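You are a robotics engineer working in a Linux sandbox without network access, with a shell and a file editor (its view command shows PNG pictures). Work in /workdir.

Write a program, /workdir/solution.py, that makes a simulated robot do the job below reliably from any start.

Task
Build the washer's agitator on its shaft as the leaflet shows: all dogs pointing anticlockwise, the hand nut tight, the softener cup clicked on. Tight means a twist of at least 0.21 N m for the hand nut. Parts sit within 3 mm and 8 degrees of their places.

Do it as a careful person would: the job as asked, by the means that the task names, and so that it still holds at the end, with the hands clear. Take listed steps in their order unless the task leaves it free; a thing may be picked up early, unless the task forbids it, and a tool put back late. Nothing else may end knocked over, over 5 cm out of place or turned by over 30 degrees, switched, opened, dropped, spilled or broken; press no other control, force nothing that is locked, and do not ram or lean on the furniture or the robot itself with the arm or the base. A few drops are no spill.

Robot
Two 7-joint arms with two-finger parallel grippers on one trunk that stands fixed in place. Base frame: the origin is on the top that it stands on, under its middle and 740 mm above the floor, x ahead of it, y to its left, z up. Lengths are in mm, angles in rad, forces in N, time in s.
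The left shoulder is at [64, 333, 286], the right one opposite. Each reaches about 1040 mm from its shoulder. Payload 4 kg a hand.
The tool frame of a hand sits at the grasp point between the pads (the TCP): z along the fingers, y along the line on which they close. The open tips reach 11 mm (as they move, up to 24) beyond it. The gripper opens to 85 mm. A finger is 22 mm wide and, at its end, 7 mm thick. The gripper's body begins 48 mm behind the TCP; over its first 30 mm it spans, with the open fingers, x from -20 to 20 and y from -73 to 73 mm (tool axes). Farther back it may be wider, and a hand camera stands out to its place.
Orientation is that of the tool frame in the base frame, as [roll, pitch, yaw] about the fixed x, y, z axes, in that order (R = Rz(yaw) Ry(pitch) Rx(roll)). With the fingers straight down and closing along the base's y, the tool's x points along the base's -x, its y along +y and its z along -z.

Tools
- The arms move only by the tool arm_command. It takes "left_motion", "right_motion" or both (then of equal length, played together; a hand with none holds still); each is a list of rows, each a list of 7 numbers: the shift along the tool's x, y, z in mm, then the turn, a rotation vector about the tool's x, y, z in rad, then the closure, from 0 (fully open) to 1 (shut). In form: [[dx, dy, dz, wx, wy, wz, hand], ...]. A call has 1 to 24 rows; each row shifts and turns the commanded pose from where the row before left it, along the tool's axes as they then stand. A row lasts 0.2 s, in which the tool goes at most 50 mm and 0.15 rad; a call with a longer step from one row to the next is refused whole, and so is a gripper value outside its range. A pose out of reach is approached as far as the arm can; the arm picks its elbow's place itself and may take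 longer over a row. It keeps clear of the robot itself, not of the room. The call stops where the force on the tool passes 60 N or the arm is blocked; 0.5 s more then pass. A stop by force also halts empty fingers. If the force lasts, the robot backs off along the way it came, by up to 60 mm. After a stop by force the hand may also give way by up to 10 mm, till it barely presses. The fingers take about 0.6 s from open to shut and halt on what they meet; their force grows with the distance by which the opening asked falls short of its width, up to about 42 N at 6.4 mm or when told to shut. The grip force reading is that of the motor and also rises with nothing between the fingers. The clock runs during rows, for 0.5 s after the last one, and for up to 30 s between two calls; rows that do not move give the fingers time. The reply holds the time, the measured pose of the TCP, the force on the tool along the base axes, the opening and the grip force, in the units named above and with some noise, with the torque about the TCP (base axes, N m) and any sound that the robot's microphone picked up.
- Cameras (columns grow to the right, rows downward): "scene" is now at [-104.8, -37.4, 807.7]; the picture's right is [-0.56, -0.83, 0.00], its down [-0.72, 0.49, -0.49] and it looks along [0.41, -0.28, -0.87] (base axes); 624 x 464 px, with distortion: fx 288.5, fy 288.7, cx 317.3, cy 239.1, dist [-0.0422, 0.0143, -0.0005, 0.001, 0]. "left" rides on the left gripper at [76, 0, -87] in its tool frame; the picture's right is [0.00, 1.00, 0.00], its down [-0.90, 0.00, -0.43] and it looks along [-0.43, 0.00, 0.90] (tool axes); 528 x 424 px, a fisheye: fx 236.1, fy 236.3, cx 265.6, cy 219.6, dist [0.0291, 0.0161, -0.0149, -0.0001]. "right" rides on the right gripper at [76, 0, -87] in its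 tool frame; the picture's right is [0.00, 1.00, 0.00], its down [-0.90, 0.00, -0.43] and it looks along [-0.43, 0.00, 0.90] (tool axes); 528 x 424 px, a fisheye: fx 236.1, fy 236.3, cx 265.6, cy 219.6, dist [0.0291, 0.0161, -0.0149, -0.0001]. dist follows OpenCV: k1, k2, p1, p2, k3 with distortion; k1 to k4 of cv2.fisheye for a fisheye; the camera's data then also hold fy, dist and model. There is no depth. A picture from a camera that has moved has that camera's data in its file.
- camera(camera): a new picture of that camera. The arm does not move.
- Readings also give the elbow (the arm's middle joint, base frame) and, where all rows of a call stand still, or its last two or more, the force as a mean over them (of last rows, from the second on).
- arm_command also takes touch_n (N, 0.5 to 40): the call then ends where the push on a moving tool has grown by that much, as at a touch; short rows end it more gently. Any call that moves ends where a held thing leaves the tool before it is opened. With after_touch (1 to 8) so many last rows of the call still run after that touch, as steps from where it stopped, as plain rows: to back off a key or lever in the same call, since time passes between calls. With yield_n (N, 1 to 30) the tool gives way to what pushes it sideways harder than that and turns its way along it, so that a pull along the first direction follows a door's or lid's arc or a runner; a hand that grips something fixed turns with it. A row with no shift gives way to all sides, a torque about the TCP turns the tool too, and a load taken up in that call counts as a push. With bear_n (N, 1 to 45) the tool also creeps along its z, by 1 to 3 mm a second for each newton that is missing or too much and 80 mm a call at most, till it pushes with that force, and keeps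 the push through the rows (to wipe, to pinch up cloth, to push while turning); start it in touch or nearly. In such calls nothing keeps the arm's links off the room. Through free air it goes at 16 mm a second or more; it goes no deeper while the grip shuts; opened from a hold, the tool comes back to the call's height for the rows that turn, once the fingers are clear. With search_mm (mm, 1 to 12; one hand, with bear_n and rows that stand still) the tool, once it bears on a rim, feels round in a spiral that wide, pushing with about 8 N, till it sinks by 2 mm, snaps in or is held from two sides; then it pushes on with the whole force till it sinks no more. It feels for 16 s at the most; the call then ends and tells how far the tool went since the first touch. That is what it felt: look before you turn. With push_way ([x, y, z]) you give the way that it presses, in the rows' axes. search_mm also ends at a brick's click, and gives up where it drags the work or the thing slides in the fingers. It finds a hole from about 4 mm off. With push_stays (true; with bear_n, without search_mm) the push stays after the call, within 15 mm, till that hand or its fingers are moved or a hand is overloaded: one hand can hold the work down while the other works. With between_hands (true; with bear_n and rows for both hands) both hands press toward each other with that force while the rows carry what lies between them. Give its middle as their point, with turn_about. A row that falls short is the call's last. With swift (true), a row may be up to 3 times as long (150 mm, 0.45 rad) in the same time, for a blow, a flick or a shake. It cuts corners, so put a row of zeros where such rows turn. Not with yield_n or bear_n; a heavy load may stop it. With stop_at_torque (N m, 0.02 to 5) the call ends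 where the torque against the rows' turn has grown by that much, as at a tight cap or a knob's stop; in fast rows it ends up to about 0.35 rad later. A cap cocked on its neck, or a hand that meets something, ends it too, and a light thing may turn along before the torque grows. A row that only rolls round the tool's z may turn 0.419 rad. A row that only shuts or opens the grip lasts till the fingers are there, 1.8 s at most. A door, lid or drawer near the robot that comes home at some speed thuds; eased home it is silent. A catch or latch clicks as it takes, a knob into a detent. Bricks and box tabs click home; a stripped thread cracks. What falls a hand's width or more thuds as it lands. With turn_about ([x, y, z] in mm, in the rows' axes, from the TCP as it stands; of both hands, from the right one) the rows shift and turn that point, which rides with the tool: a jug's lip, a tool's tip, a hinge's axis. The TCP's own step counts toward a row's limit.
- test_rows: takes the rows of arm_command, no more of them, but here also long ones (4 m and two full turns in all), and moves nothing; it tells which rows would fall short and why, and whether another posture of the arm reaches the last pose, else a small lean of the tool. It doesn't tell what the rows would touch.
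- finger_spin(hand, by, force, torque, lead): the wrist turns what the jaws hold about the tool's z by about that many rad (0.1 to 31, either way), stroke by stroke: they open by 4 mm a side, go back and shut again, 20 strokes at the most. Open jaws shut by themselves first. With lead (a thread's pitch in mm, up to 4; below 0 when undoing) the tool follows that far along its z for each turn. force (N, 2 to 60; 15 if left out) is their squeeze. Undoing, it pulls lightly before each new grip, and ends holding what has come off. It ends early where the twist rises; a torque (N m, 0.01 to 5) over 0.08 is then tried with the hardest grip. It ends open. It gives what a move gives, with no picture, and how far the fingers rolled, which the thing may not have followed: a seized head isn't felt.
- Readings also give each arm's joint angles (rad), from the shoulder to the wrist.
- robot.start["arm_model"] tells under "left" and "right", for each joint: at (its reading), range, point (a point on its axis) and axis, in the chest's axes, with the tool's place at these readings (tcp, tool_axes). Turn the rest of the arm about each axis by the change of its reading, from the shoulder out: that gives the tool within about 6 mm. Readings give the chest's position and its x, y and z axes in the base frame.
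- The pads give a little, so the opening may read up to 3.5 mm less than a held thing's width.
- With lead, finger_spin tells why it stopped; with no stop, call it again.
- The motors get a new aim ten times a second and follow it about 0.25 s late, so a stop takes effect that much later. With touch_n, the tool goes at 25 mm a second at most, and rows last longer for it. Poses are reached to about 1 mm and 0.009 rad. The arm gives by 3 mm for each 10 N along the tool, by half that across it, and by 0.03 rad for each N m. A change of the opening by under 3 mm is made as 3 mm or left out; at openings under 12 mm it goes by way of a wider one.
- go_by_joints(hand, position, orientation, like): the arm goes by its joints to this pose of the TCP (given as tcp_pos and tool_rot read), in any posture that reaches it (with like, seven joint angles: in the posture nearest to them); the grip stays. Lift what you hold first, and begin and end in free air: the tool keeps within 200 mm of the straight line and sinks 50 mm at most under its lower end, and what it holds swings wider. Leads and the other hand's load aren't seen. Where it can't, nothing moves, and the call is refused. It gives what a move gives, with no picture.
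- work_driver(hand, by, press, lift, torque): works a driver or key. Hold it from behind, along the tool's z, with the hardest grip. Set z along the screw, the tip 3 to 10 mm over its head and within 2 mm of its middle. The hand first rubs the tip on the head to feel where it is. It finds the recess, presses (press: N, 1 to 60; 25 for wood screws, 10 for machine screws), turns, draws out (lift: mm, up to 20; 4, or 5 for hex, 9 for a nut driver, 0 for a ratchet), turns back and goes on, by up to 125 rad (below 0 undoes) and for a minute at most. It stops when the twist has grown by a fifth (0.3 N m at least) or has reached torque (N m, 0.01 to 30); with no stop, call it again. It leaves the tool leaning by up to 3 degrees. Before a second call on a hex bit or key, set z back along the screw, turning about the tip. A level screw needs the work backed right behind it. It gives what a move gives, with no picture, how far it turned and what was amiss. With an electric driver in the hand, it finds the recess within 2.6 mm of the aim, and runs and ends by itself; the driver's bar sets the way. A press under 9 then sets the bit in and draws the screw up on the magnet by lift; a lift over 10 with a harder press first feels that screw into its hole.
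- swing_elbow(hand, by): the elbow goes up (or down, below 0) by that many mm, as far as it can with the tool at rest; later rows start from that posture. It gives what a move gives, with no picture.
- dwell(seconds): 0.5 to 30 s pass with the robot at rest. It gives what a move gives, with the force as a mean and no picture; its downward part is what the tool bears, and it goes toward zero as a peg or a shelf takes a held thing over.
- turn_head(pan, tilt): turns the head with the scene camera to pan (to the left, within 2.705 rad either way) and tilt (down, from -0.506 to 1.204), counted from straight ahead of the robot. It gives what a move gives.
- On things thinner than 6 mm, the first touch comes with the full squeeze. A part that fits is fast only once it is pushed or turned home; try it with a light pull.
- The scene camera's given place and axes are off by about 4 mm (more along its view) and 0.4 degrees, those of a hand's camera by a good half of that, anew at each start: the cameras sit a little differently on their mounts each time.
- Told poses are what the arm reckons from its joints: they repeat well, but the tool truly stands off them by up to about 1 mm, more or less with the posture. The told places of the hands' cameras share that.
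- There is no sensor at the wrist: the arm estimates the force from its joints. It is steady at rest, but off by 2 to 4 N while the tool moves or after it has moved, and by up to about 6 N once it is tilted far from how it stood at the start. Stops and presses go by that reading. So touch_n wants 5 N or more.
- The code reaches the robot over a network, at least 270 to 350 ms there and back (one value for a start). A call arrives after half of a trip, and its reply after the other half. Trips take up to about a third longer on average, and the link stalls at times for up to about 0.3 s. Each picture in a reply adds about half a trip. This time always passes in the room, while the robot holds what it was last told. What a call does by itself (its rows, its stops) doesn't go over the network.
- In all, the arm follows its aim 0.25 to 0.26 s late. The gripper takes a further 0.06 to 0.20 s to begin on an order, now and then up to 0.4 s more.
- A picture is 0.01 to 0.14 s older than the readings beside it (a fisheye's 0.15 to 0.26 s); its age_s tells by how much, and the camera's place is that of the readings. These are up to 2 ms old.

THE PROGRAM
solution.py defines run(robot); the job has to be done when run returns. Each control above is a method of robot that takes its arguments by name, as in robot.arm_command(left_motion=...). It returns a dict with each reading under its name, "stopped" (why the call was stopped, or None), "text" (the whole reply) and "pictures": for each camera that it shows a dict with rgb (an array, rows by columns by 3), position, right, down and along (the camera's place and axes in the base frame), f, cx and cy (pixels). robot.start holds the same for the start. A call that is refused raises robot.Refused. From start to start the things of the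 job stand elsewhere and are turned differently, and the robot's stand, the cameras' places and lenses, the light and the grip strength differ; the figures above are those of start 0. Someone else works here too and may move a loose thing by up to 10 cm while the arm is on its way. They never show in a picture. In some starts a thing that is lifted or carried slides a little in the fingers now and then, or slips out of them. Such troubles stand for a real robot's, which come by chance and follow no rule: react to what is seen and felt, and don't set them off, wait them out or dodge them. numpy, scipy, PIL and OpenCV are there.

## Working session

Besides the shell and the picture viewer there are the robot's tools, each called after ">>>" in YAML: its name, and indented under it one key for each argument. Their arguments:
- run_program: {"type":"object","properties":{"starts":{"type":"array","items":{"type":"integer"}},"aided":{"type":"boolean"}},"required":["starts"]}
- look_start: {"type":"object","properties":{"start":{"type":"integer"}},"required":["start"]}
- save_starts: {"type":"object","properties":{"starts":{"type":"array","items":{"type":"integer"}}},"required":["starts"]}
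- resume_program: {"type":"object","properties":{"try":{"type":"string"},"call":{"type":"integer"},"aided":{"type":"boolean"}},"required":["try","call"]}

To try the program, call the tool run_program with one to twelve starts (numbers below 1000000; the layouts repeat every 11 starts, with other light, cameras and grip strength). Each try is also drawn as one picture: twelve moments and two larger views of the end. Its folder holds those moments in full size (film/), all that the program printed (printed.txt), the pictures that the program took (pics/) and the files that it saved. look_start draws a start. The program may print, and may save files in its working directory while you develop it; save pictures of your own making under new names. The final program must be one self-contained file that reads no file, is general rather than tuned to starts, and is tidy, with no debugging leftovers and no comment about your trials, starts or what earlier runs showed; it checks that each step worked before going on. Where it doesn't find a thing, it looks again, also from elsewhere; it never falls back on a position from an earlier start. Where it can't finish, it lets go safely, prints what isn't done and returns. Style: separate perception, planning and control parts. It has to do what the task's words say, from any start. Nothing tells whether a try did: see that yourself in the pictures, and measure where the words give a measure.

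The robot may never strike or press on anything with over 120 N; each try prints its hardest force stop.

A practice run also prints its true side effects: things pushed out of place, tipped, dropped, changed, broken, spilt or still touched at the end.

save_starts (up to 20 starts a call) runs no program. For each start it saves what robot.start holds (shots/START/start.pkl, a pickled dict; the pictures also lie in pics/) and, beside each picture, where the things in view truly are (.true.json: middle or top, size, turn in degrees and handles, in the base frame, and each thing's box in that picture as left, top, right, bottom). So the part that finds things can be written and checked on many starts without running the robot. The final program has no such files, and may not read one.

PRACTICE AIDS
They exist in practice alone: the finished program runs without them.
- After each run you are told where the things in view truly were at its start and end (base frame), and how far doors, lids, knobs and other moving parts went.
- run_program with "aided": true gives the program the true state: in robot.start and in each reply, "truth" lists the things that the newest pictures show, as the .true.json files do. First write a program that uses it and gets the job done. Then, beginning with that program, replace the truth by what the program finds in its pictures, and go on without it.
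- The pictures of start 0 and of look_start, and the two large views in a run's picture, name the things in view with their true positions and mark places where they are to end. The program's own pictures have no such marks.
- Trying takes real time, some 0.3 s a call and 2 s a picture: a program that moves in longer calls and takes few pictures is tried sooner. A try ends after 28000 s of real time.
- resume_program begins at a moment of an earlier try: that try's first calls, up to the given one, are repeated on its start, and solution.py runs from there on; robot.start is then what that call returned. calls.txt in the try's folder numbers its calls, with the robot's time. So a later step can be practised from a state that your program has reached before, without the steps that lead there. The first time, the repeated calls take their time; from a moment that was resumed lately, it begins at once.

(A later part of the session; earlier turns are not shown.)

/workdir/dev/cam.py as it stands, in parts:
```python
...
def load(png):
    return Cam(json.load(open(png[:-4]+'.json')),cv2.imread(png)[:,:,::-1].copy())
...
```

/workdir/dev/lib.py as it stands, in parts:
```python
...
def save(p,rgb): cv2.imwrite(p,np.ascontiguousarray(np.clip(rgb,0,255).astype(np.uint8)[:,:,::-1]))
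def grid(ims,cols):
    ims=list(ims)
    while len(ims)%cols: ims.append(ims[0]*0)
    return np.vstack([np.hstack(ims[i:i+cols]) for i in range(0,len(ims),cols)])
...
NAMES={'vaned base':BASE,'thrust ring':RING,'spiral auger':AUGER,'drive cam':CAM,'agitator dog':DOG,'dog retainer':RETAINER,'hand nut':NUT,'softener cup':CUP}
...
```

```bash
cd /workdir; cat src/4_planning.py src/5_control.py
```

```text
# ======================================================================================================
# Planning
# ======================================================================================================

BUILDER, HELPER = "right", "left"       # the one arm mounts every part; the other fetches what it can't reach
CARRY_HEIGHTS = (265.0, 200.0)          # of the lowest point of hand and load on the way; the higher if in reach
LOOK_HEIGHT = 100.0                     # of the hand over its grasp when it takes the last look
LEAST_CLEARANCE, GOOD_CLEARANCE = 1.2, 8.0


class Linkage:
    """An arm's joints. Its plain posture has the elbow up, in the upright plane through shoulder and wrist."""

    def __init__(self, start, side):
        model = start["arm_model"][side]
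        chest = pose_from_axes(start["chest position"], start["chest axes"])
        self.zero, self.limits = np.array(model["at"]), np.array(model["range"])
        self.points, self.axes = apply(chest, model["point"]), np.array(model["axis"]) @ chest[:3, :3].T
        self.tool = chest @ pose_from_axes(model["tcp"], model["tool_axes"])
        self.foot = self.points[0] * (1, 1, 0)

    def bearing(self, position):
        return math.atan2(position[1] - self.foot[1], position[0] - self.foot[0])

    def forward(self, angles):
        """The tool's pose and how it changes with each joint."""
        chain, points, axes = np.eye(4), [], []
        for point, axis, turn in zip(self.points, self.axes, angles - self.zero):
            points.append(apply(chain, point))
            axes.append(chain[:3, :3] @ axis)
            chain = chain @ pose_of(point, axis * turn) @ pose_of(-point)
        tool = chain @ self.tool
        return tool, np.hstack([np.cross(axes, tool[:3, 3] - points) / 300, axes]).T

    def posture(self, pose):
        """The joint angles of the plain posture for a tool pose, or None if it is out of reach."""
        sense, bearing = np.sign(self.axes[0, 2]), self.bearing(pose[:3, 3])
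        angles = np.array([sense * bearing, 0.3, 0, 1.6, 0, 1.25, sense * wrap(yaw_of(pose) - bearing)])
        for _ in range(25):
            tool, slopes = self.forward(angles)
            miss = np.r_[(pose[:3, 3] - tool[:3, 3]) / 300, tool[:3, :3] @ turn_between(tool, pose)]
            if np.linalg.norm(miss) < 1e-3:
                inside = (angles > self.limits[:, 0] + 0.06) & (angles < self.limits[:, 1] - 0.06)
                return angles if inside.all() and angles[3] > 0.3 else None
            slopes[:, 2] = 0
            step = slopes.T @ np.linalg.solve(slopes @ slopes.T + 1e-4 * np.eye(6), miss)
            angles = angles + step * min(1.0, 0.4 / np.abs(step).max())
        return None

    def overhead(self, pose, hang):
        """The pose over the given one at which to travel with a load that hangs so far under the TCP."""
        poses = (raised(pose, height + hang - pose[2, 3]) for height in CARRY_HEIGHTS)
        return next((pose for pose in poses if self.posture(pose) is not None), None)


def hand_points(width):
    """Points on the outside of the fingers, the palm, the camera and the wrist, in the tool frame."""
    blocks = hand_blocks(width) + [Prism(rectangle(40, 100, -24, 24), -125, -68).corners,
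                                   cylinder(48, -300, -80, 8).corners]
    return np.vstack([(corners[:, None] + share * (corners - corners[:, None])).reshape(-1, 3)
                      for corners in blocks for share in (0.25, 0.5)]).round(1)


class Obstacle:
    """The upright convex column in which a block stands."""

    def __init__(self, corners):
        self.outline = cv2.convexHull(corners[:, :2].astype(np.float32))[:, 0].astype(float)
        self.walls = side_normals(self.outline)[:, :2]
        self.offsets = (self.walls * self.outline).sum(1)
        self.top = corners[:, 2].max()

    def gaps(self, points):
        return np.maximum((points[:, :2] @ self.walls.T - self.offsets).max(1), points[:, 2] - self.top)


def clearance(points, obstacles):
    return min(float(obstacle.gaps(points).min()) for obstacle in obstacles)


@dataclass(eq=False)
class Grasp:
    thing: Thing
    side: str
    tool: np.ndarray
    cost: float
    opening: float
    for_mounting: bool      # or else only to set the part down in a better place

    def like(self, other):
        return (self.side == other.side and apart(self.thing.pose, other.thing.pose) < 3
                and np.linalg.norm(turn_between(self.tool, other.tool)) < 0.3)


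def grasp_poses(thing, lean):
    """(tool pose, cost) for the ways to take a part that stands on the table."""
    part = thing.part
    headings = yaw_of(thing.pose) + np.array([90, 270]) * DEG if part is DOG else np.arange(0, 360, 15) * DEG
    for heading in headings:
        for rank, tips in enumerate(part.tips):
            for across in {part.rim, -part.rim}:
                tool = tool_down(thing.pose[:3, 3] + UP * (tips + 11 * math.sin(abs(lean))), heading, lean)
                yield tool @ pose_of((0, across, -finger_reach(part.width))), 4 * rank + 10 * abs(lean)


def plan_grasps(thing, obstacles, linkages, mountable):
    """The grasps of a part that are clear and in reach, the best first."""
    for side, leans in ((BUILDER, (0,)), (HELPER, (0,)), (BUILDER, (-0.35, 0.35)), (HELPER, (-0.35, 0.35))):
        linkage, grasps = linkages[side], []
        for slack, opening in enumerate((thing.part.opening, thing.part.width + 7)):
            points = np.unique(hand_points(opening), axis=0)
            for lean in leans:
                for tool, cost in grasp_poses(thing, lean):
                    gap = clearance(apply(tool, points), obstacles)
                    twist = abs(wrap(yaw_of(tool) - linkage.bearing(tool[:3, 3])))
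                    direct = side == BUILDER and not lean and mountable(inverse(tool) @ thing.pose)
                    cost += 2 * slack + twist + 1.5 * max(GOOD_CLEARANCE - gap, 0) + 30 * (not direct)
                    if gap > LEAST_CLEARANCE:
                        grasps.append(Grasp(thing, side, tool, cost, opening, direct))
        for grasp in sorted(grasps, key=lambda grasp: grasp.cost):
            if linkage.posture(grasp.tool) is not None and linkage.overhead(grasp.tool, grasp.tool[2, 3]) is not None:
                yield grasp


def seat_choices(part, shaft, pins):
    """The poses that the part may have in the agitator, about the shaft's or a free pin's pose."""
    if part is DOG:
        return [raised(pin, part.seat) for pin in pins]
    count = part.symmetry or 72
    return [shaft @ upright(0, 0, part.seat, k * TURN / count) for k in range(count)]


def plan_seat(grip, seats, linkage):
    """The seat that a part held with the grip reaches with the wrist least twisted, or None."""
    def twist(seat):
        return abs(wrap(yaw_of(seat @ inverse(grip)) - linkage.bearing(seat[:3, 3])))

    seat = min(seats, key=twist)
    return seat if twist(seat) < 135 * DEG else None


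def staging_pose(tool, linkage):
    """Where to begin the way in to a pose over the shaft: straight out from the shoulder."""
    offset = (tool[:3, 3] - linkage.foot) * (1, 1, 0)
    return shifted(tool, offset * max(245 / np.linalg.norm(offset) - 1, 0))


def free_places(part, obstacles, proven_table, linkages):
    """Places to set a part down at, clear of everything and in easy reach of both arms, the best first."""
    places = table_grid(0, 20.0).reshape(-1, 3).astype(float)
    gaps = np.min([obstacle.gaps(places) for obstacle in obstacles], 0) - part.radius
    reach = np.array([np.linalg.norm(places - linkage.foot, axis=1) for linkage in linkages.values()])
    inside = (places[:, :2] @ proven_table.walls.T - proven_table.offsets).max(1) < -0.5 * part.radius
    good = inside & (gaps > 12) & (reach.min(0) > 280) & (reach.max(0) < 580) & (places[:, 0] > 150)
    return places[good][np.argsort(-np.minimum(gaps, 70)[good] + 0.02 * reach.max(0)[good])]


# ======================================================================================================
# Control
# ======================================================================================================

TOUCH = 8.0
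OPENINGS = (0, 8.9, 12.9, 17, 34.4, 51.1, 68.5, 85), (1, 0.9, 0.85, 0.8, 0.6, 0.4, 0.2, 0)


class Setback(Exception):
    """A step did not work; it may be tried again."""


class Arm:
    """One arm with its gripper and camera."""

    def __init__(self, robot, side):
        self.robot, self.side, self.reading = robot, side, robot.start
        self.linkage = Linkage(robot.start, side)
        self.aim = self.pose
        self.closure = float(np.interp(self.width, *OPENINGS))
        picture = robot.start["pictures"][side]
        camera = pose_from_axes(picture["position"], [picture[axis] for axis in ("right", "down", "along")])
        self.mount, self.gains = inverse(self.pose) @ camera, None

    @property
    def pose(self):
        return pose_of(self.reading[f"{self.side}_tcp_pos"],
                       Rotation.from_euler("xyz", self.reading[f"{self.side}_tool_rot"]).as_rotvec())

    @property
    def width(self):
        return self.reading[f"{self.side}_grip_width"]

    @property
    def force(self):
        return np.array(self.reading[f"{self.side}_contact_force"])

    def send(self, rows, **options):
        rows = [[*map(float, row), self.closure] for row in rows]
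        self.reading = self.robot.arm_command(**{f"{self.side}_motion": rows}, **options)
        trace(self, options)
        return not self.reading["stopped"]

    def move(self, target, step=45.0, **options):
        """Goes straight to the target; tells whether it got there without a stop."""
        start = self.aim
        shift, turn = target[:3, 3] - start[:3, 3], turn_between(start, target)
        count = max(1, math.ceil(np.linalg.norm(shift) / step), math.ceil(np.linalg.norm(turn) / 0.14))
        rows = [[*(shift / count) @ (start @ pose_of(rotvec=turn * i / count))[:3, :3], *turn / count]
                for i in range(count)]
        if all(self.send(rows[i:i + 24], **options) for i in range(0, count, 24)):
            self.aim = target
            return np.linalg.norm(self.pose[:3, 3] - target[:3, 3]) < 8
        self.aim = self.pose
        if "row's line" in self.reading["text"]:
            share = np.clip((self.pose[:3, 3] - start[:3, 3]) @ shift / max(shift @ shift, 1e-9), 0, 1)
            self.aim = shifted(start, share * shift) @ pose_of(rotvec=share * turn)
        return False

    def go(self, target, step=45.0):
        if not self.move(target, step):
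            raise Setback("the arm did not get where it was sent")

    def lower(self, depth, step=4.0, touch=TOUCH):
        """Goes straight down till it touches; tells whether the way was free."""
        return self.move(raised(self.aim, -depth), step, touch_n=touch)

    def rise_to(self, height, step=45.0):
        return self.move(raised(self.aim, max(height - self.aim[2, 3], 0)), step)

    def settle(self, target, point=(0, 0, 0), within=0.35):
        """In free air: brings a point that rides with the tool to where the target pose would have it."""
        for _ in range(6):
            miss = apply(target, point) - apply(self.pose, point)
            if np.hypot(*miss[:2]) < within and abs(miss[2]) < 2 * within:
                return
            if np.linalg.norm(miss) > 6 or np.linalg.norm(self.force) > 14:
                raise Setback("something is in the hand's way")
            self.go(shifted(self.aim, 0.8 * miss))

    def travel(self, target):
        """Goes by the joints to the target, in the plain posture."""
        posture = self.linkage.posture(target)
        if posture is None:
            raise Setback("a pose is out of reach")
        try:
            self.reading = self.robot.go_by_joints(
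                hand=self.side, position=target[:3, 3].tolist(), like=posture.tolist(),
                orientation=Rotation.from_matrix(target[:3, :3]).as_euler("xyz").tolist())
        except self.robot.Refused as refusal:
            raise Setback(f"a pose was refused: {refusal}") from refusal
        trace(self, "joints")
        self.aim = self.pose if self.reading["stopped"] else target
        if self.reading["stopped"]:
            raise Setback("the arm was stopped on its way")

    def set_opening(self, width):
        self.closure = float(np.interp(width, *OPENINGS))
        self.send([np.zeros(6)] * 2)

    def press(self, force, seconds, **options):
        """Pushes along the fingers with a steady force."""
        self.send([np.zeros(6)] * round(seconds / 0.2), bear_n=force, **options)
        self.aim = shifted(self.aim, self.pose[:3, 3] - self.aim[:3, 3])

    def spin(self, angle, torque):
        """Screws down what is between the fingers; gives how far they rolled and whether the torque was reached."""
        self.reading = self.robot.finger_spin(hand=self.side, by=angle, force=20, torque=torque, lead=THREAD_PITCH)
        trace(self, "spin")
        self.aim, self.closure = self.pose, float(np.interp(self.width, *OPENINGS))
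        return self.reading["fingers rolled"], "torque" in (self.reading["stopped"] or "")

    def look(self):
        self.reading = self.robot.dwell(seconds=0.5)
        picture = self.robot.camera(camera=self.side)["pictures"][self.side]
        view = View(picture, self.pose, self.mount, self.width, self.gains)
        trace_look(self, view)
        self.gains = view.gains
        return view
```

```bash
cd /workdir; cat src/6_job.py; cat dev/lib.py
```

```text
# ======================================================================================================
# The job
# ======================================================================================================

TRIES = 6
NUT_TORQUE = 0.45
PARKING = {"left": tool_down((300, 600, 400), 45 * DEG), "right": tool_down((330, -580, 420), -45 * DEG)}
LOOKOUTS = [tool_down(position, heading * DEG) for position, heading in (
    ((250, -200, 400), 15), ((200, 80, 400), 20), ((210, -540, 400), -20))]
MORE_LOOKOUTS = [tool_down(position, heading * DEG) for position, heading in (
    ((330, -400, 380), -10), ((340, -60, 380), 45), ((230, 130, 380), 90), ((130, -60, 400), 110),
    ((120, -560, 420), -70))]
# Shifts and turns with which a part that has stuck is tried again.
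JIGGLES = [(0, 0, 0)] + [(*radius * direction(k * 2.4)[:2], (-1) ** k * radius * 2.5 * DEG)
                         for k, radius in enumerate(0.5 * np.sqrt(np.arange(1, 19)))]


class Impossible(Exception):
    """The job cannot be finished."""


@dataclass(eq=False)
class Load:
    """A part in a hand: its pose in the tool frame, and how a picture showed it when it was taken."""
    arm: Arm
    part: Part
    grip: np.ndarray
    first_fit: np.ndarray

    @property
    def pose(self):
        return self.arm.pose @ self.grip

    @property
    def hang(self):
        """How far its lowest point is under the TCP."""
        return self.arm.pose[2, 3] - apply(self.pose, self.part.corners)[:, 2].min()

    def tool_for(self, pose):
        return pose @ inverse(self.grip)

    def check_held(self):
        if self.arm.width < 0.5 * self.part.width:
            raise Setback(f"the {self.part.name} is not in the hand")


class Job:
    def __init__(self, robot):
        self.robot = robot
        self.arms = {side: Arm(robot, side) for side in (BUILDER, HELPER)}
        self.builder = self.arms[BUILDER]
        self.linkages = {side: arm.linkage for side, arm in self.arms.items()}
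        self.bench = Bench()
        self.load = None
        self.failed_grasps = []

    # ---- finding things

    def survey(self):
        """Finds the shaft and the parts, and measures how the builder's camera sits."""
        self.arms[HELPER].travel(PARKING[HELPER])
        arm, views, plate = self.builder, [], None
        arm.set_opening(85)
        for lookout in LOOKOUTS + MORE_LOOKOUTS:
            if plate is None or len(views) < len(LOOKOUTS):
                arm.travel(lookout)
                views.append(arm.look())
                found = find_plate(views[-1]) if plate is None else None
                plate = found[0] if found and found[1] > 0.6 else plate
        if plate is None:
            raise Impossible("the shaft's plate was not found")
        if min(apart(plate, upright(*foot, 0)) for foot in ARM_FOOT.values()) < BASE.radius + 40:
            raise Impossible("an arm's foot stands where the vaned base has to go")
        bearing = arm.linkage.bearing(plate[:3, 3])
        arm.travel(staging_pose(tool_down(plate[:3, 3] + UP * 300, bearing), arm.linkage))
        close_views = []
        for turn, back in ((-75, 76), (-75, 0), (0, 0), (75, 0), (75, 76)):
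            heading = bearing + turn * DEG
            arm.go(tool_down(plate[:3, 3] + UP * 260 - back * direction(heading), heading))
            close_views.append(arm.look())
        arm.go(staging_pose(tool_down(plate[:3, 3] + UP * 300, bearing), arm.linkage))
        error, self.bench.shaft, support = calibrate(views + close_views, plate)
        arm.mount = arm.mount @ error
        note("calibration", error[:3, 3].round(2), self.bench.shaft[:2, 3].round(2), round(yaw_of(self.bench.shaft) / DEG, 2), round(support, 2))
        if support < 0.5:
            raise Impossible("the shaft could not be measured")
        for view in views:
            view.lens = Lens(view.lens.picture, view.tool @ arm.mount)
            self.bench.update(view)
        self.search(self.bench.due, MORE_LOOKOUTS)

    def search(self, parts, lookouts):
        """Looks from one place after another while any of the parts is missing."""
        for lookout in lookouts:
            if set(parts) & set(self.bench.missing):
                self.builder.travel(lookout)
                self.bench.update(self.builder.look())
        note("map", [(t.part.name, t.middle[:2].round().tolist(), round(t.merit, 2)) for t in self.bench.loose])

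    # ---- taking parts

    def free_pins(self):
        cam = next(thing for thing in self.bench.mounted if thing.part is CAM).pose
        pins = [upright(*cam[:2, 3], 0, yaw_of(cam) + k * TURN / 4) @ pose_of((PIN_CIRCLE, 0, 0)) for k in range(4)]
        return [pin for pin in pins if all(apart(pin, thing.pose) > 10 for thing in self.bench.mounted)]

    def seat_for(self, part, grip):
        seats = seat_choices(part, self.bench.shaft, self.free_pins() if part is DOG else ())
        return plan_seat(grip, seats, self.builder.linkage)

    def grasp_for(self, thing):
        obstacles = [Obstacle(block) for block in self.bench.blocks(but=thing)]
        grasps = plan_grasps(thing, obstacles, self.linkages, lambda grip: self.seat_for(thing.part, grip) is not None)
        return next((grasp for grasp in grasps if not any(grasp.like(failed) for failed in self.failed_grasps)), None)

    def choose_grasp(self, part):
        self.search([part], LOOKOUTS + MORE_LOOKOUTS)
        things = [thing for thing in self.bench.loose if thing.part is part]
        if not things:
            raise Setback(f"the {part.name} was not found")
        grasps = list(filter(None, map(self.grasp_for, things)))
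        if not grasps:
            self.failed_grasps.clear()
            raise Setback(f"no way was found to take the {part.name}")
        return min(grasps, key=lambda grasp: grasp.cost + 100 * max(0.75 - grasp.thing.merit, 0))

    def approach(self, part):
        """Brings a hand over a part; gives the grasp as planned from there."""
        for _ in range(3):
            planned = self.choose_grasp(part)
            arm = self.arms[planned.side]
            note("approach", part.name, planned.side, planned.tool[:3, 3].round(1), round(yaw_of(planned.tool) / DEG), round(planned.cost, 1), planned.for_mounting)
            self.make_way_for(arm)
            self.failed_grasps.append(planned)
            overhead = arm.linkage.overhead(planned.tool, planned.tool[2, 3])
            arm.travel(overhead)
            arm.set_opening(planned.opening)
            arm.go(raised(planned.tool, LOOK_HEIGHT))
            self.failed_grasps.remove(planned)
            planned.thing.seen_from = 1000
            self.bench.update(arm.look())
            near = [thing for thing in self.bench.loose if thing.part is part and thing.seen_from < 400
                    and np.linalg.norm(thing.middle - planned.thing.middle) < 14]
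            grasp = self.grasp_for(near[0]) if near else None
            if grasp and grasp.side == planned.side:
                if np.linalg.norm(turn_between(planned.tool, grasp.tool)) > 0.3:
                    arm.go(overhead)
                    arm.travel(arm.linkage.overhead(grasp.tool, grasp.tool[2, 3]))
                return grasp
            note("not there", [(t.part.name, t.middle[:2].round().tolist(), round(t.merit, 2)) for t in self.bench.loose])
            arm.go(overhead)
        raise Setback(f"the {part.name} was not where it had been seen")

    def make_way_for(self, arm):
        for other in self.arms.values():
            if other is not arm and apart(other.aim, PARKING[other.side]) > 10:
                other.rise_to(CARRY_HEIGHTS[0] + 30)
                other.travel(PARKING[other.side])

    def pick(self, part):
        """Takes a part and lifts it; tells whether it is held so that it can be mounted."""
        grasp = self.approach(part)
        arm, thing = self.arms[grasp.side], grasp.thing
        self.failed_grasps.append(grasp)
        arm.set_opening(grasp.opening)
        above = raised(grasp.tool, part.height - part.tips[0] + 12)
        arm.go(raised(grasp.tool, arm.aim[2, 3] - grasp.tool[2, 3]))
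        arm.move(above, 12, touch_n=TOUCH)
        arm.settle(above, within=0.6)
        if not arm.lower(above[2, 3] - grasp.tool[2, 3]) and arm.pose[2, 3] > grasp.tool[2, 3] + 2:
            raise Setback(f"the fingers met something on the way to the {part.name}")
        arm.set_opening(0)
        if abs(arm.width - part.width) > 4:
            raise Setback(f"the fingers did not close on the {part.name}")
        view = arm.look()
        held = fit_on_table(view, thing, 8)
        if not held:
            raise Setback(f"the {part.name} is not seen between the fingers")
        grip = inverse(view.tool) @ held.pose
        self.load = Load(arm, part, grip, fit_in_hand(view, part, grip)[0])
        note("grip", part.name, grip[:3, 3].round(2), round(yaw_of(grip) / DEG, 1), round(held.merit, 2), "moved", (held.pose - thing.pose)[:2, 3].round(2))
        self.bench.loose.remove(thing)
        self.failed_grasps.remove(grasp)
        arm.go(raised(arm.aim, 20), 10)
        self.load.check_held()
        arm.go(arm.linkage.overhead(arm.aim, self.load.hang), 30)
        self.load.check_held()
        return grasp.for_mounting

    def recheck_grip(self):
        """Looks at the load and allows for any slide in the fingers."""
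        load = self.load
        load.check_held()
        view = load.arm.look()
        kept = Trace(view, load.part.shape, view.tool @ load.grip).support()
        fit, support = fit_in_hand(view, load.part, load.grip)
        slide = fit @ inverse(load.first_fit)
        note("recheck", (slide @ load.grip - load.grip)[:3, 3].round(2), (turn_between(np.eye(4), slide) / DEG).round(1), round(kept, 2), round(support, 2))
        if support > max(0.5, kept + 0.3):
            note("SLID")
            load.grip, load.first_fit = slide @ load.grip, fit

    def set_down(self):
        """Puts the load on a free piece of the table."""
        load, arm = self.load, self.load.arm
        obstacles = [Obstacle(block) for block in self.bench.blocks()]
        table = Obstacle(np.vstack(self.bench.places_seen + [apply(self.bench.shaft, PLATE.points)]))
        for place in free_places(load.part, obstacles, table, self.linkages):
            turn = arm.linkage.bearing(place) - yaw_of(load.tool_for(np.eye(4)))
            tool = load.tool_for(upright(*place, turn))
            overhead = arm.linkage.overhead(tool, tool[2, 3])
            if overhead is not None and arm.linkage.posture(tool) is not None:
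                break
        else:
            raise Impossible("there is no free place on the table")
        note("set down", place)
        arm.travel(overhead)
        arm.go(raised(tool, 30), 30)
        load.check_held()
        arm.lower(33, 3)
        self.bench.loose.append(Thing(load.part, upright(*place, turn), seen_from=1000))
        self.let_go(load.part.opening)
        arm.go(overhead)

    def let_go(self, opening):
        self.load.arm.set_opening(opening)
        self.load = None

    # ---- mounting parts

    def carry_to_shaft(self):
        """Brings the load over its place; gives its seat."""
        load, arm = self.load, self.builder
        seat = self.seat_for(load.part, load.grip)
        high = load.tool_for(raised(seat, CARRY_HEIGHTS[0] - seat[2, 3]))
        arm.travel(staging_pose(high, arm.linkage))
        load.check_held()
        arm.go(high, 30)
        self.recheck_grip()
        return seat

    def slide_on(self, seat):
        """Lowers the load onto its guide, shifting it a little wherever it sticks."""
        load, arm, part = self.load, self.builder, self.load.part
        lowest = max(part.seat - 2, SHAFT_TOP - 45 - (load.tool_for(seat) - seat)[2, 3])
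        height = part.entry + 4
        for dx, dy, turn in JIGGLES:
            above = load.tool_for(shifted(seat, (dx, dy, height - seat[2, 3])) @ upright(0, 0, 0, turn * (part.symmetry == 4)))
            arm.go(above, 15)
            arm.settle(above, load.grip[:3, 3])
            load.check_held()
            arm.lower(height - lowest, 4, 12)
            height = load.pose[2, 3]
            note("lowered", part.name, (load.pose - seat)[:3, 3].round(1), round(height, 1))
            if height < part.guided:
                return
            height += 3
            arm.rise_to(arm.aim[2, 3] + 3)
        raise Setback(f"the {part.name} would not go on")

    def tighten(self, seat):
        """Screws the nut down from the thread's start."""
        arm, grip, rolled = self.builder, self.load.grip, 0.0
        arm.press(5, 0.6)
        self.load = None
        for _ in range(TRIES):
            angle, tight = arm.spin(20, NUT_TORQUE)
            rolled += angle
            note("spin", angle, tight)
            height = max(THREAD_START - rolled / TURN * THREAD_PITCH, NUT.seat)
            turn = yaw_of(arm.pose @ grip) - yaw_of(seat)
            arm.go(seat @ upright(0, 0, height - NUT.seat, turn) @ inverse(grip))
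            if tight:
                return
        raise Setback("the hand nut did not come tight")

    def click_on(self):
        """Presses the cup home and tries it with a light pull."""
        arm = self.builder
        for force in (22, 35):
            arm.press(force, 1.6)
            if not arm.move(raised(arm.aim, 6), 1, touch_n=TOUCH):
                return
            arm.lower(8)
        raise Setback("the softener cup did not click on")

    def confirm(self, part, seat):
        """Looks whether the part sits where it should."""
        arm = self.builder
        arm.rise_to(max(arm.aim[2, 3] + 45, SHAFT_TOP + 45), 20)
        thing = fit_on_shaft(arm.look(), part, seat, self.bench.mounted)
        note("confirm", part.name, (thing.pose - seat)[:3, 3].round(1), round(wrap(yaw_of(thing.pose) - yaw_of(seat)) / DEG, 1), round(thing.merit, 2))
        self.bench.mounted.append(thing)
        if part is CAM:
            thing.pose = seat @ upright(0, 0, 0, wrap(yaw_of(thing.pose) - yaw_of(seat)))

    def add(self, part):
        if not self.pick(part):
            self.set_down()
            raise Setback(f"the {part.name} had to be set down")
        seat = self.carry_to_shaft()
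        self.slide_on(seat)
        if part is NUT:
            self.tighten(seat)
        else:
            if part is CUP:
                self.click_on()
            self.let_go(part.width + (5 if part is DOG else 10))
        self.confirm(part, seat)
        self.leave_shaft()

    def leave_shaft(self):
        arm = self.builder
        arm.rise_to(CARRY_HEIGHTS[0] + 30)
        arm.go(staging_pose(arm.aim, arm.linkage))

    # ---- the whole

    def recover(self):
        """Gets the hands empty and up after a setback."""
        if self.load and self.load.arm.width > 0.5 * self.load.part.width:
            self.load.arm.rise_to(CARRY_HEIGHTS[0] + self.load.hang, 15)
            self.load.arm.go(staging_pose(self.load.arm.aim, self.load.arm.linkage))
            self.set_down()
        self.load = None
        for arm in self.arms.values():
            if arm.closure == 1:
                arm.set_opening(arm.width + 12)
            arm.rise_to(CARRY_HEIGHTS[0] + 30, 20)

    def build(self):
        self.survey()
        for part in LEAFLET_ORDER:
            for _ in range(3):
                try:
                    self.add(part)
                    break
                except Setback as setback:
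                    print(f"Trying again: {setback}.")
                    note("SETBACK", setback)
                    self.recover()
            else:
                raise Impossible(f"the {part.name} could not be mounted")


def run(robot):
    job = Job(robot)
    try:
        job.build()
        print("The agitator is built.")
    except (Impossible, Setback) as reason:
        print(f"Stopped: {reason}. Not mounted: {', '.join(part.name for part in job.bench.due)}.")
    job.builder.travel(PARKING[BUILDER])
import glob, json, pickle, sys, time
for _f in sorted(glob.glob('/workdir/src/[0-9]*.py')): exec(compile(open(_f).read(),_f,'exec'))
def save(p,rgb): cv2.imwrite(p,np.ascontiguousarray(np.clip(rgb,0,255).astype(np.uint8)[:,:,::-1]))
def grid(ims,cols):
    ims=list(ims)
    while len(ims)%cols: ims.append(ims[0]*0)
    return np.vstack([np.hstack(ims[i:i+cols]) for i in range(0,len(ims),cols)])
def loadpic(png):
    p=json.load(open(png[:-4]+'.json')); p['rgb']=cv2.imread(png)[:,:,::-1].copy(); return p
MOUNT=pose_from_axes((76,0,-87),[(0,1,0),(-.9026,0,-.4305),(-.4305,0,.9026)])
def loadview(png,width=85,mount=np.zeros(6),gains=None):
    p=loadpic(png); tool=None
    if p['model']=='fisheye': tool=pose_from_axes(p['position'],[p[a] for a in ('right','down','along')])@inverse(MOUNT)
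    return View(p,mount,gains,tool,width)
ER=np.array([.99,.14,.9,.0034,.002,.004])
NAMES={'vaned base':BASE,'thrust ring':RING,'spiral auger':AUGER,'drive cam':CAM,'agitator dog':DOG,'dog retainer':RETAINER,'hand nut':NUT,'softener cup':CUP}
def truth(s):
    T={}
    for c in ('scene','left','right'):
        for t in json.load(open(f'/workdir/shots/{s%11}/pics/000_{c}.true.json'))['things']:
            if t['name'] in NAMES: T[(t['name'],tuple(t['centre']))]=t
    return list(T.values())
def draw(view,items,size=400,blockers=(),full=False):
    trs=[Trace(view,sh,p,blockers=blockers) for sh,p in items]
    allp=np.vstack([t.pixels for t in trs]+[np.zeros((0,2))])
    if full or not len(allp): c0=np.array(view.free.shape[::-1])/2; half=c0[0]
    else: c0=(allp.min(0)+allp.max(0))/2; half=max(15,np.abs(allp-c0).max()*1.25)
    k=size/2/half; M=np.array([[k,0,size/2-k*c0[0]],[0,k,size/2-k*c0[1]]])
    src=np.clip(view.rgb,0,255).astype(np.uint8); src[view.free==0]=(src[view.free==0]*.7+[30,0,30]).astype(np.uint8)
    im=cv2.warpAffine(src,M,(size,size),flags=cv2.INTER_CUBIC)
    for t in trs:
        o=t.match(2.)
        for p,d in zip(t.pixels,o): cv2.circle(im,tuple((((p-c0)*k+size/2)*16).astype(int)),18,(0,255,0) if abs(d)<.9 else (255,0,0),-1,16,4)
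    return im
def runviews(run,mount=np.zeros(6)):
    fs=[f for f in sorted(glob.glob(f'/workdir/runs/{run}/pics/*_right.png'),key=lambda f:int(f.split('/')[-1].split('_')[0])) if '/000_' not in f]
    return fs,loadview(fs[0]).gains
def looks(run):
    out=[]
    with open(f'/workdir/runs/{run}/looks.pkl','rb') as f:
        while True:
            try: out.append(pickle.load(f))
            except EOFError: break
    fs=[f for f in sorted(glob.glob(f'/workdir/runs/{run}/pics/*.png'),key=lambda f:int(f.split('/')[-1].split('_')[0])) if '/000_' not in f]
    for L,f in zip(out,fs[len(fs)-len(out):]): L['file']=f
    return out
def lookview(run,L,mount=None):
    p=loadpic(L['file'])
    return View(p,L['tool'],L['mount'] if mount is None else mount,L['width'],L['gains'])
def at(run,call): return lookview(run,[L for L in looks(run) if L['call']==call][0])
def startview(s,side):
    st=pickle.load(open(f'/workdir/shots/{s}/start.pkl','rb')); p=st['pictures'][side]
    told=pose_from_axes(p['position'],[p[a] for a in ('right','down','along')])
    return View(p,told@inverse(MOUNT),MOUNT,85)
def truepose(q):
    part=NAMES[q['name']]; return upright(*q['centre'][:2],q['foot_top_z'][0],q['yaw']*DEG)@pose_of(-part.middle*(1,1,0))
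def events(run,kinds):
    LL={L['call']:L for L in looks(run)}; last=None
    for l in open(f'/workdir/runs/{run}/trace.txt').read().split('\n'):
        if l.startswith('    look'): last=LL[int(l.split()[1])]
        if l.startswith(kinds): yield l,last
def shaft_of(run):
    import re
    l=[l for l in open(f'/workdir/runs/{run}/trace.txt') if l.startswith('calib')][0]; n=[float(x) for x in re.findall(r'-?\d+\.?\d*',l)]
    return upright(n[3],n[4],0,n[5]*DEG)
RUNS=lambda pat:[d.split('/')[-1] for d in sorted(glob.glob('/workdir/runs/'+pat))]
```

View /workdir/start0/pics/000_scene.png

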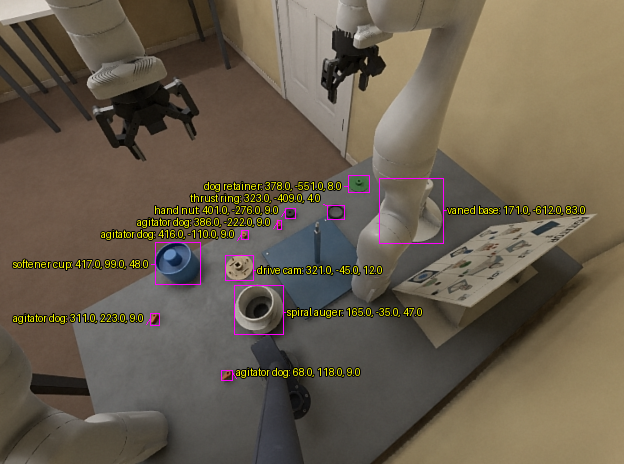

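```bash
cd /workdir; cat > dev/t21.py <<'E'
from lib import *
for s in range(11):
    T={}
    for c in ('scene','left','right'):
        for t in json.load(open(f'/workdir/shots/{s}/pics/000_{c}.true.json'))['things']: T[(t['name'],tuple(t.get('centre',[0])))]=t
    P=np.array([t['centre'] for t in T.values() if t['name'] in NAMES])
    print(s,len(P),P.min(0)[:2],P.max(0)[:2],[(t['name'],t.get('centre'),t.get('size'),t.get('yaw')) for t in T.values() if t['name'] not in NAMES])
E
cd dev; python3 t21.py; cd ..; cat runs/022_start4/printed.txt | head -30; grep -v '^    ' runs/022_start4/trace.txt | head -30; grep -h "left the tool" runs/*/trace.txt | cut -c1-420
```

```text
0 11 [  68. -612.] [417. 223.] []
1 11 [ 136. -560.] [430. 236.] []
2 11 [  25. -531.] [411. 195.] []
3 11 [   8. -662.] [420. 185.] []
4 11 [ -93. -567.] [305. 166.] []
5 11 [ 130. -593.] [428. 180.] []
6 11 [  60. -617.] [406. 146.] []
7 11 [ 114. -548.] [408. 227.] []
8 11 [  68. -544.] [402. 194.] []
9 11 [ 152. -526.] [399. 179.] []
10 11 [ 121. -579.] [403. 194.] []
    160 r 286.2 [201.2, -250.0, 303.3] [3.141, -0.003, 0.486] F [-0.1, -1.6, -1.1] w 0.0 23.8 q [0.5, -0.4, -0.0, 2.1, -0.0, 1.4, -0.0]  heard: thud stopped in row 3 (right hand): the held thing left the tool; the commanded pose is now the measured one
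    102 r 195.6 [183.0, -14.7, 364.6] [3.141, 0.002, 1.311] F [-1.0, -1.2, 0.7] w 0.0 30.4 q [1.1, 0.1, -0.1, 1.6, 0.0, 1.5, 0.1]  heard: thud stopped in row 9 (right hand): the held thing left the tool; the commanded pose is now the measured onecat: runs/022_start4/printed.txt: No such file or directory
grep: runs/022_start4/trace.txt: No such file or directory
```

```bash
cd /workdir; cat dev/t18.py dev/t19.py dev/t20.py dev/t16.py; nproc
```

```text
from lib import *
import re
# held part's true pose in the tool frame, per look
for run in sys.argv[1:]:
    LL={L['call']:L for L in looks(run)}; lines=open(f'../runs/{run}/trace.txt').read().split('\n'); last=None
    for l in lines:
        if l.startswith('    look'): last=LL[int(l.split()[1])]
        if l.startswith(('grip','recheck')) and last['truth']:
            T=last['tool']; q=min(last['truth'],key=lambda q:np.linalg.norm(np.array(q['centre'])-T[:3,3]-[0,0,-25]) if l.startswith('grip') or q['name']==name else 1e9)
            if l.startswith('grip'):
                q=min([q for q in last['truth'] if q['name'] in NAMES and NAMES[q['name']].name==re.match(r'grip (.*?) \[',l)[1]] or [q],key=lambda q:np.linalg.norm(np.array(q['centre'])-T[:3,3])); name=q['name']
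            c=apply(inverse(T),q['centre']); y=wrap(q['yaw']*DEG-yaw_of(T))/DEG
            if l.startswith('grip'): c0,y0=c,y
            elif np.abs(c-c0).max()>1.8 or q['tilt']>1 or abs(wrap((y-y0)*DEG))>3*DEG: print(run,last['call'],name,(c-c0).round(1),round(y-y0),q['tilt'],l)
from lib import *
for run in sys.argv[1:]:
    prev=None; print(run)
    for L in looks(run):
        T=L['truth'] or []; d={}
        for q in T:
            if q['name']=='agitator dog' and abs(q['centre'][2]-192)<3: d[round(q['yaw']/90)%4]=int(wrap(q['yaw'],90))
            if q['name']=='drive cam' and abs(q['centre'][2]-189)<3: d['cam']=int(wrap(q['yaw'],90))
        if len(d)>1 and d!=prev: print('  ',L['call'],[d.get(k,'.') for k in ('cam',0,1,2,3)],end=''); prev=d
    print()
from lib import *
import collections
S=collections.defaultdict(list); ims=[]
for run in RUNS('02[35]_*'):
    sh=shaft_of(run); mounted=[]; prev=None
    for k,(l,L) in enumerate(events(run,'confirm')):
        part=LEAFLET_ORDER[k]; v=lookview(run,L)
        if part is DOG:
            pins=[sh@upright(0,0,0,j*TURN/4)@pose_of((PIN_CIRCLE,0,183)) for j in range(4)]; seat=min(pins,key=lambda p:apart(p,L['tool']))
        else: seat=raised(sh,part.seat)
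        t=fit_on_shaft(v,part,seat,mounted); S[part.name,'there'].append((t.merit,(t.pose-seat)[2,3],apart(t.pose,seat)))
        if part in(CAM,RETAINER) and run[-2:] in('11','12','13','14'): ims.append(draw(v,[(part.shape,seat)],380,blockers=[(s,m.pose) for m in mounted for s in m.part.shape.solids]))
        if prev: 
            t2=fit_on_shaft(prev,part,seat,mounted); S[part.name,'absent'].append((t2.merit,(t2.pose-seat)[2,3],apart(t2.pose,seat)))
        mounted.append(Thing(part,seat)); prev=v
for k,v in S.items(): print(k,len(v),np.percentile(v,[0,50,100],axis=0).T.round(2).tolist())
save('../tmp/a.png',grid(ims[:8],4))
from lib import *
import os,collections
S=collections.defaultdict(list); H=collections.defaultdict(list)
TOP={BASE:[(r*math.cos(a),r*math.sin(a),6) for r in (92,) for a in np.arange(12)*.52],RING:[(26*math.cos(a),26*math.sin(a),8) for a in np.arange(12)*.52],AUGER:[(45*math.cos(a),45*math.sin(a),94) for a in np.arange(12)*.52],CAM:[(37*math.cos(a),37*math.sin(a),6) for a in np.arange(12)*.52],DOG:[(0,y,18) for y in (6,8,10)],RETAINER:[(27*math.cos(a),27*math.sin(a),3) for a in np.arange(12)*.52],NUT:[(10*math.cos(a),10*math.sin(a),17) for a in np.arange(12)*.52],CUP:[(9*math.cos(a),9*math.sin(a),97) for a in np.arange(12)*.52]}
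for s in sorted(map(int,os.listdir('../shots'))):
    for side in ('left','right'):
        v=startview(s,side); tc=v.table_colour(v.rgb)
        T=[q for q in json.load(open(f'../shots/{s}/pics/000_{side}.true.json'))['things'] if q['name'] in NAMES]
        F=find_parts(v,list(LEAFLET_ORDER),ROBOT_BLOCKS)
        for q in T:
            part=NAMES[q['name']]; P=truepose(q); tr=Trace(v,part.shape,P); sight=v.lens.eye-P[:3,3]
            if len(tr)<.9*tr.possible or sight[2]<.6*np.linalg.norm(sight): continue
            t=fit_on_table(v,Thing(part,P),5)
            if not t or t.merit<.75: continue
            c=np.log((sample(v.rgb,v.lens.project(apply(t.pose,TOP[part]))[None])[0]+4)/tc); c=np.median(c,0)
            S[part.name].append((c[1],c[0]-c[1],c[2]-c[1],c[0]-c[2]))
            hit=any(f.part is part and np.linalg.norm(f.middle-t.middle)<8 for f in F); H[part.name].append(hit)
            if not hit: print('miss',s,side,part.name,np.round(S[part.name][-1],2),round(np.linalg.norm(sight)))
        for f in F:
            if not any(NAMES[q['name']] is f.part and np.hypot(*(f.middle[:2]-q['centre'][:2]))<20 for q in truth(s)): print('FALSE',s,side,f.part.name,f.middle.round(),round(f.merit,2))
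for k,v in S.items(): print(k,len(v),'hit',round(np.mean(H[k]),2),dict(zip(('light','red','blue','warm'),np.percentile(v,[0,5,50,95,100],axis=0).T.round(2).tolist())))
2
```

```bash
cd /workdir; ls -la runs/022_start4 runs/005_start4 runs/006_start4; cat runs/006_start4/printed.txt | head -30; cat runs/005_start4/printed.txt | head; cat shots/4/pics/000_scene.true.json | head -c 2500; python3 - <<'E'
import json
for s in range(11):
    print(s,[(t['name'],{k:v for k,v in t.items() if k not in('name','box')}) for t in json.load(open(f'/workdir/shots/{s}/pics/000_scene.true.json'))['things'] if 'leaf' in t['name'] or 'shaft' in t['name']])
E
```

```text
runs/005_start4:
total 836
drwxr-xr-x  4 agent agent   4096 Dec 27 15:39 .
drwxr-xr-x 42 agent agent   4096 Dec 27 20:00 ..
-rw-r--r--  1 agent agent     40 Jan  1  1970 calls.txt
drwxr-xr-x  2 agent agent   4096 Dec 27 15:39 film
-rw-r--r--  1 agent agent 824136 Jan  1  1970 film.png
drwxr-xr-x  2 agent agent   4096 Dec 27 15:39 pics
-rw-r--r--  1 agent agent   1199 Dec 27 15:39 printed.txt
-rw-r--r--  1 agent agent   3284 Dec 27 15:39 solution.py

runs/006_start4:
total 1288
drwxr-xr-x  4 agent agent    4096 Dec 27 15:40 .
drwxr-xr-x 42 agent agent    4096 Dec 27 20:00 ..
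-rw-r--r--  1 agent agent    1389 Jan  1  1970 calls.txt
drwxr-xr-x  2 agent agent    4096 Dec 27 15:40 film
-rw-r--r--  1 agent agent 1283067 Jan  1  1970 film.png
drwxr-xr-x  2 agent agent    4096 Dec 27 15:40 pics
-rw-r--r--  1 agent agent    5637 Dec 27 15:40 printed.txt
-rw-r--r--  1 agent agent    3247 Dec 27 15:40 solution.py

runs/022_start4:
total 12
drwxr-xr-x  3 agent agent 4096 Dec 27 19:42 .
drwxr-xr-x 42 agent agent 4096 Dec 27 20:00 ..
drwxr-xr-x  2 agent agent 4096 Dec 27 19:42 pics
right to [ 350 -560  420] at [350.1, -560.2, 419.6] [3.138, -0.002, -3.141] F [-0.2, 1.0, 0.2] w 85.1 q [1.525, -0.679, 1.253, 1.375, 0.684, 1.922, 3.061] None [] t 2.1
left to [350 -50 330] at [350.4, -50.3, 330.2] [3.138, 0.002, -0.351] F [-0.1, 0.3, 1.4] w 85.1 q [1.367, 0.459, 0.752, 1.29, -0.311, 1.51, -0.298] None [] t 10.6
pic left
left to [ 270 -200  200] at [269.9, -200.0, 198.8] [-3.136, 0.342, 0.005] F [-0.2, 0.0, 1.1] w 85.1 q [1.292, 0.881, 0.623, 1.0, -0.709, 1.639, -0.757] None [] t 13.0
pic left
left to [ 240 -160  110] at [239.7, -160.0, 110.2] [3.141, 0.707, 0.353] F [-1.1, -1.0, -0.6] w 85.1 q [1.133, 0.922, 0.518, 1.433, -1.016, 1.464, -0.628] None [] t 15.1
pic left
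left to [ 240 -160  200] at [240.5, -159.7, 200.0] [3.14, 0.519, 0.343] F [-0.5, -0.7, -1.5] w 85.1 q [1.281, 0.738, 0.641, 1.382, -0.864, 1.501, -0.834] None [] t 16.8
left to [300   0 230] at [299.6, -0.1, 230.6] [3.136, 0.694, 0.002] F [-0.6, -1.9, -0.7] w 85.1 q [0.96, 0.731, 0.581, 1.372, -0.635, 1.819, -0.316] None [] t 18.4
pic left
left to [400   0 300] at [400.8, -1.1, 298.6] [-3.138, 0.007, -0.004] F [1.0, -0.4, 0.7] w 85.1 q [1.246, 0.476, 0.778, 1.379, -0.332, 1.426, -0.471] None [] t 20.7
settle
left to [ 300 -150  300] at [300.0, -149.2, 299.7] [-3.138, -0.001, 0.0] F [-0.2, -0.3, 1.3] w 85.1 q [1.477, 0.62, 0.735, 1.133, -0.398, 1.529, -0.822] None [] t 23.1
    24.4 [300.0, -149.2, 299.6] [-3.138, -0.001, 0.0] [-0.3, -0.2, 1.2]
    25.7 [300.0, -149.1, 299.6] [-3.138, -0.001, 0.0] [-0.3, -0.2, 1.2]
    27.1 [300.0, -149.2, 299.6] [-3.138, -0.001, 0.0] [-0.3, -0.2, 1.1]
left to [ 310 -150  300] at [308.7, -150.8, 300.4] [-3.138, -0.001, 0.0] F [0.5, -1.5, 0.8] w 85.1 q [1.452, 0.634, 0.731, 1.107, -0.401, 1.541, -0.812] None [] t 28.8
    30.2 [308.8, -150.7, 300.5] [-3.138, -0.001, 0.0] [0.5, -1.5, 0.8]
    31.5 [308.8, -150.7, 300.5] [-3.138, -0.001, 0.0] [0.5, -1.5, 0.9]
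    32.8 [308.8, -150.7, 300.5] [-3.138, -0.001, 0.0] [0.4, -1.5, 0.8]
left to [ 311 -150  300] at [311.4, -150.1, 299.3] [3.138, 0.005, 0.0] F [-0.8, 0.4, 1.9] w 85.1 q [1.442, 0.632, 0.728, 1.11, -0.408, 1.536, -0.805] None [] t 33.8
    35.1 [311.3, -150.2, 299.5] [3.138, 0.003, 0.0] [-0.8, 0.4, 1.9]
    36.5 [311.3, -150.2, 299.5] [3.138, 0.003, 0.0] [-0.9, 0.4, 1.9]
    37.8 [311.3, -150.2, 299.5] [3.138, 0.003, 0.0] [-0.8, 0.4, 1.9]
left to [ 311.5 -150.   300. ] at [312.0, -149.1, 300.8] [3.138, 0.003, 0.0] F [0.0, -0.3, 1.2] w 85.1 q [1.442, 0.63, 0.728, 1.11, -0.407, 1.538, -0.803] None [] t 38.8
    40.1 [311.8, -149.2, 300.7] [3.138, 0.003, 0.0] [0.0, -0.4, 1.3]
    41.5 [311.8, -149.2, 300.7] [3.138, 0.003, 0.0] [0.0, -0.3, 1.3]
    42.8 [311.8, -149.2, 300.7] [3.138, 0.003, 0.0] [0.0, -0.3, 1.3]
left to [ 311.5 -149.   300. ] at [311.4, -149.3, 299.7] [3.142, -0.008, 0.0] F [1.2, 0.0, 0.9] w 85.1 q [1.452, 0.627, 0.731, 1.119, -0.398, 1.525, -0.808] None [] t 43.8
    45.1 [311.6, -149.4, 299.7] [3.14, -0.008, 0.0] [1.1, 0.1, 1.0]
right to [ 350 -560  420] at [350.4, -559.4, 421.5] [-3.142, 0.0, 3.142] F [-0.2, 0.8, -1.0] w 85.1 q [1.527, -0.675, 1.25, 1.372, 0.686, 1.925, 3.06] None [] t 2.6
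left to [ 400 -100  420] at [399.3, -100.3, 420.3] [3.136, 0.0, -3.14] F [-0.1, 0.7, 0.6] w 85.1 q [0.876, 0.651, -0.082, 0.567, 0.056, 1.929, 2.218] None [] t 4.1
Traceback (most recent call last):
  File "solution.py", line 46, in run
    b.joints(h,[400,-100,380],down(0,30)); b.pic(h)
    ~~~~~~~~^^^^^^^^^^^^^^^^^^^^^^^^^^^^^
{"time_s": 0.0, "things": [{"name": "vaned base", "centre": [65.0, -567.0, 83.0], "size": [207.0, 207.0, 165.0], "yaw": 93.0, "tilt": 0, "foot_top_z": [0.0, 165.0], "box": [412, 134, 483, 218]}, {"name": "thrust ring", "centre": [305.0, -302.0, 4.0], "size": [58.0, 58.0, 8.0], "yaw": -108.0, "tilt": 0, "foot_top_z": [0.0, 8.0], "box": [291, 161, 314, 181]}, {"name": "spiral auger", "centre": [161.0, 14.0, 47.0], "size": [128.0, 128.0, 94.0], "yaw": 72.0, "tilt": 0, "foot_top_z": [0.0, 94.0], "box": [195, 255, 256, 313]}, {"name": "drive cam", "centre": [303.0, -87.0, 12.0], "size": [82.0, 82.0, 24.0], "yaw": 97.0, "tilt": 0, "foot_top_z": [0.0, 25.0], "box": [218, 201, 251, 233]}, {"name": "agitator dog", "centre": [63.0, -100.0, 9.0], "size": [13.0, 28.0, 18.0], "yaw": 55.0, "tilt": 0, "foot_top_z": [0.0, 18.0], "box": [291, 282, 297, 295]}, {"name": "agitator dog", "centre": [-93.0, 27.0, 9.0], "size": [13.0, 28.0, 18.0], "yaw": -16.0, "tilt": 0, "foot_top_z": [0.0, 18.0]}, {"name": "agitator dog", "centre": [265.0, -215.0, 9.0], "size": [13.0, 28.0, 18.0], "yaw": -9.0, "tilt": 0, "foot_top_z": [0.0, 18.0], "box": [279, 193, 290, 203]}, {"name": "agitator dog", "centre": [298.0, 6.0, 9.0], "size": [13.0, 28.0, 18.0], "yaw": -74.0, "tilt": 0, "foot_top_z": [0.0, 18.0], "box": [197, 234, 208, 244]}, {"name": "dog retainer", "centre": [292.0, -452.0, 8.0], "size": [76.0, 76.0, 16.0], "yaw": -13.0, "tilt": 0, "foot_top_z": [0.0, 16.0], "box": [336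, 133, 365, 157]}, {"name": "hand nut", "centre": [133.0, -418.0, 9.0], "size": [32.0, 32.0, 17.0], "yaw": -68.0, "tilt": 0, "foot_top_z": [0.0, 17.0]}, {"name": "softener cup", "centre": [233.0, 166.0, 48.0], "size": [102.0, 102.0, 97.0], "yaw": 179.0, "tilt": 0, "foot_top_z": [0.0, 97.0], "box": [118, 271, 181, 324]}]}0 []
1 []
2 []
3 []
4 []
5 []
6 []
7 []
8 []
9 []
10 []
```

```bash
cd /workdir; ls runs/022_start4/pics runs/006_start4/pics shots/4/pics; cat > dev/t22.py <<'E'
from lib import *
fs=sorted(glob.glob('/workdir/runs/006_start4/pics/*left.png'))[1:5]
save('../tmp/a.png',grid([cv2.imread(f)[:,:,::-1] for f in fs],2))
E
cd dev; python3 t22.py
```

```text
runs/006_start4/pics:
000_left.json
000_left.png
000_right.json
000_right.png
000_scene.json
000_scene.png
004_left.json
004_left.png
006_left.json
006_left.png
008_left.json
008_left.png
012_left.json
012_left.png
070_left.json
070_left.png
072_left.json
072_left.png
075_left.json
075_left.png
077_left.json
077_left.png
079_left.json
079_left.png
082_left.json
082_left.png
084_left.json
084_left.png
086_left.json
086_left.png

runs/022_start4/pics:
000_left.json
000_left.png
000_right.json
000_right.png
000_scene.json
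000_scene.png

shots/4/pics:
000_left.json
000_left.png
000_left.true.json
000_right.json
000_right.png
000_right.true.json
000_scene.json
000_scene.png
000_scene.true.json
```

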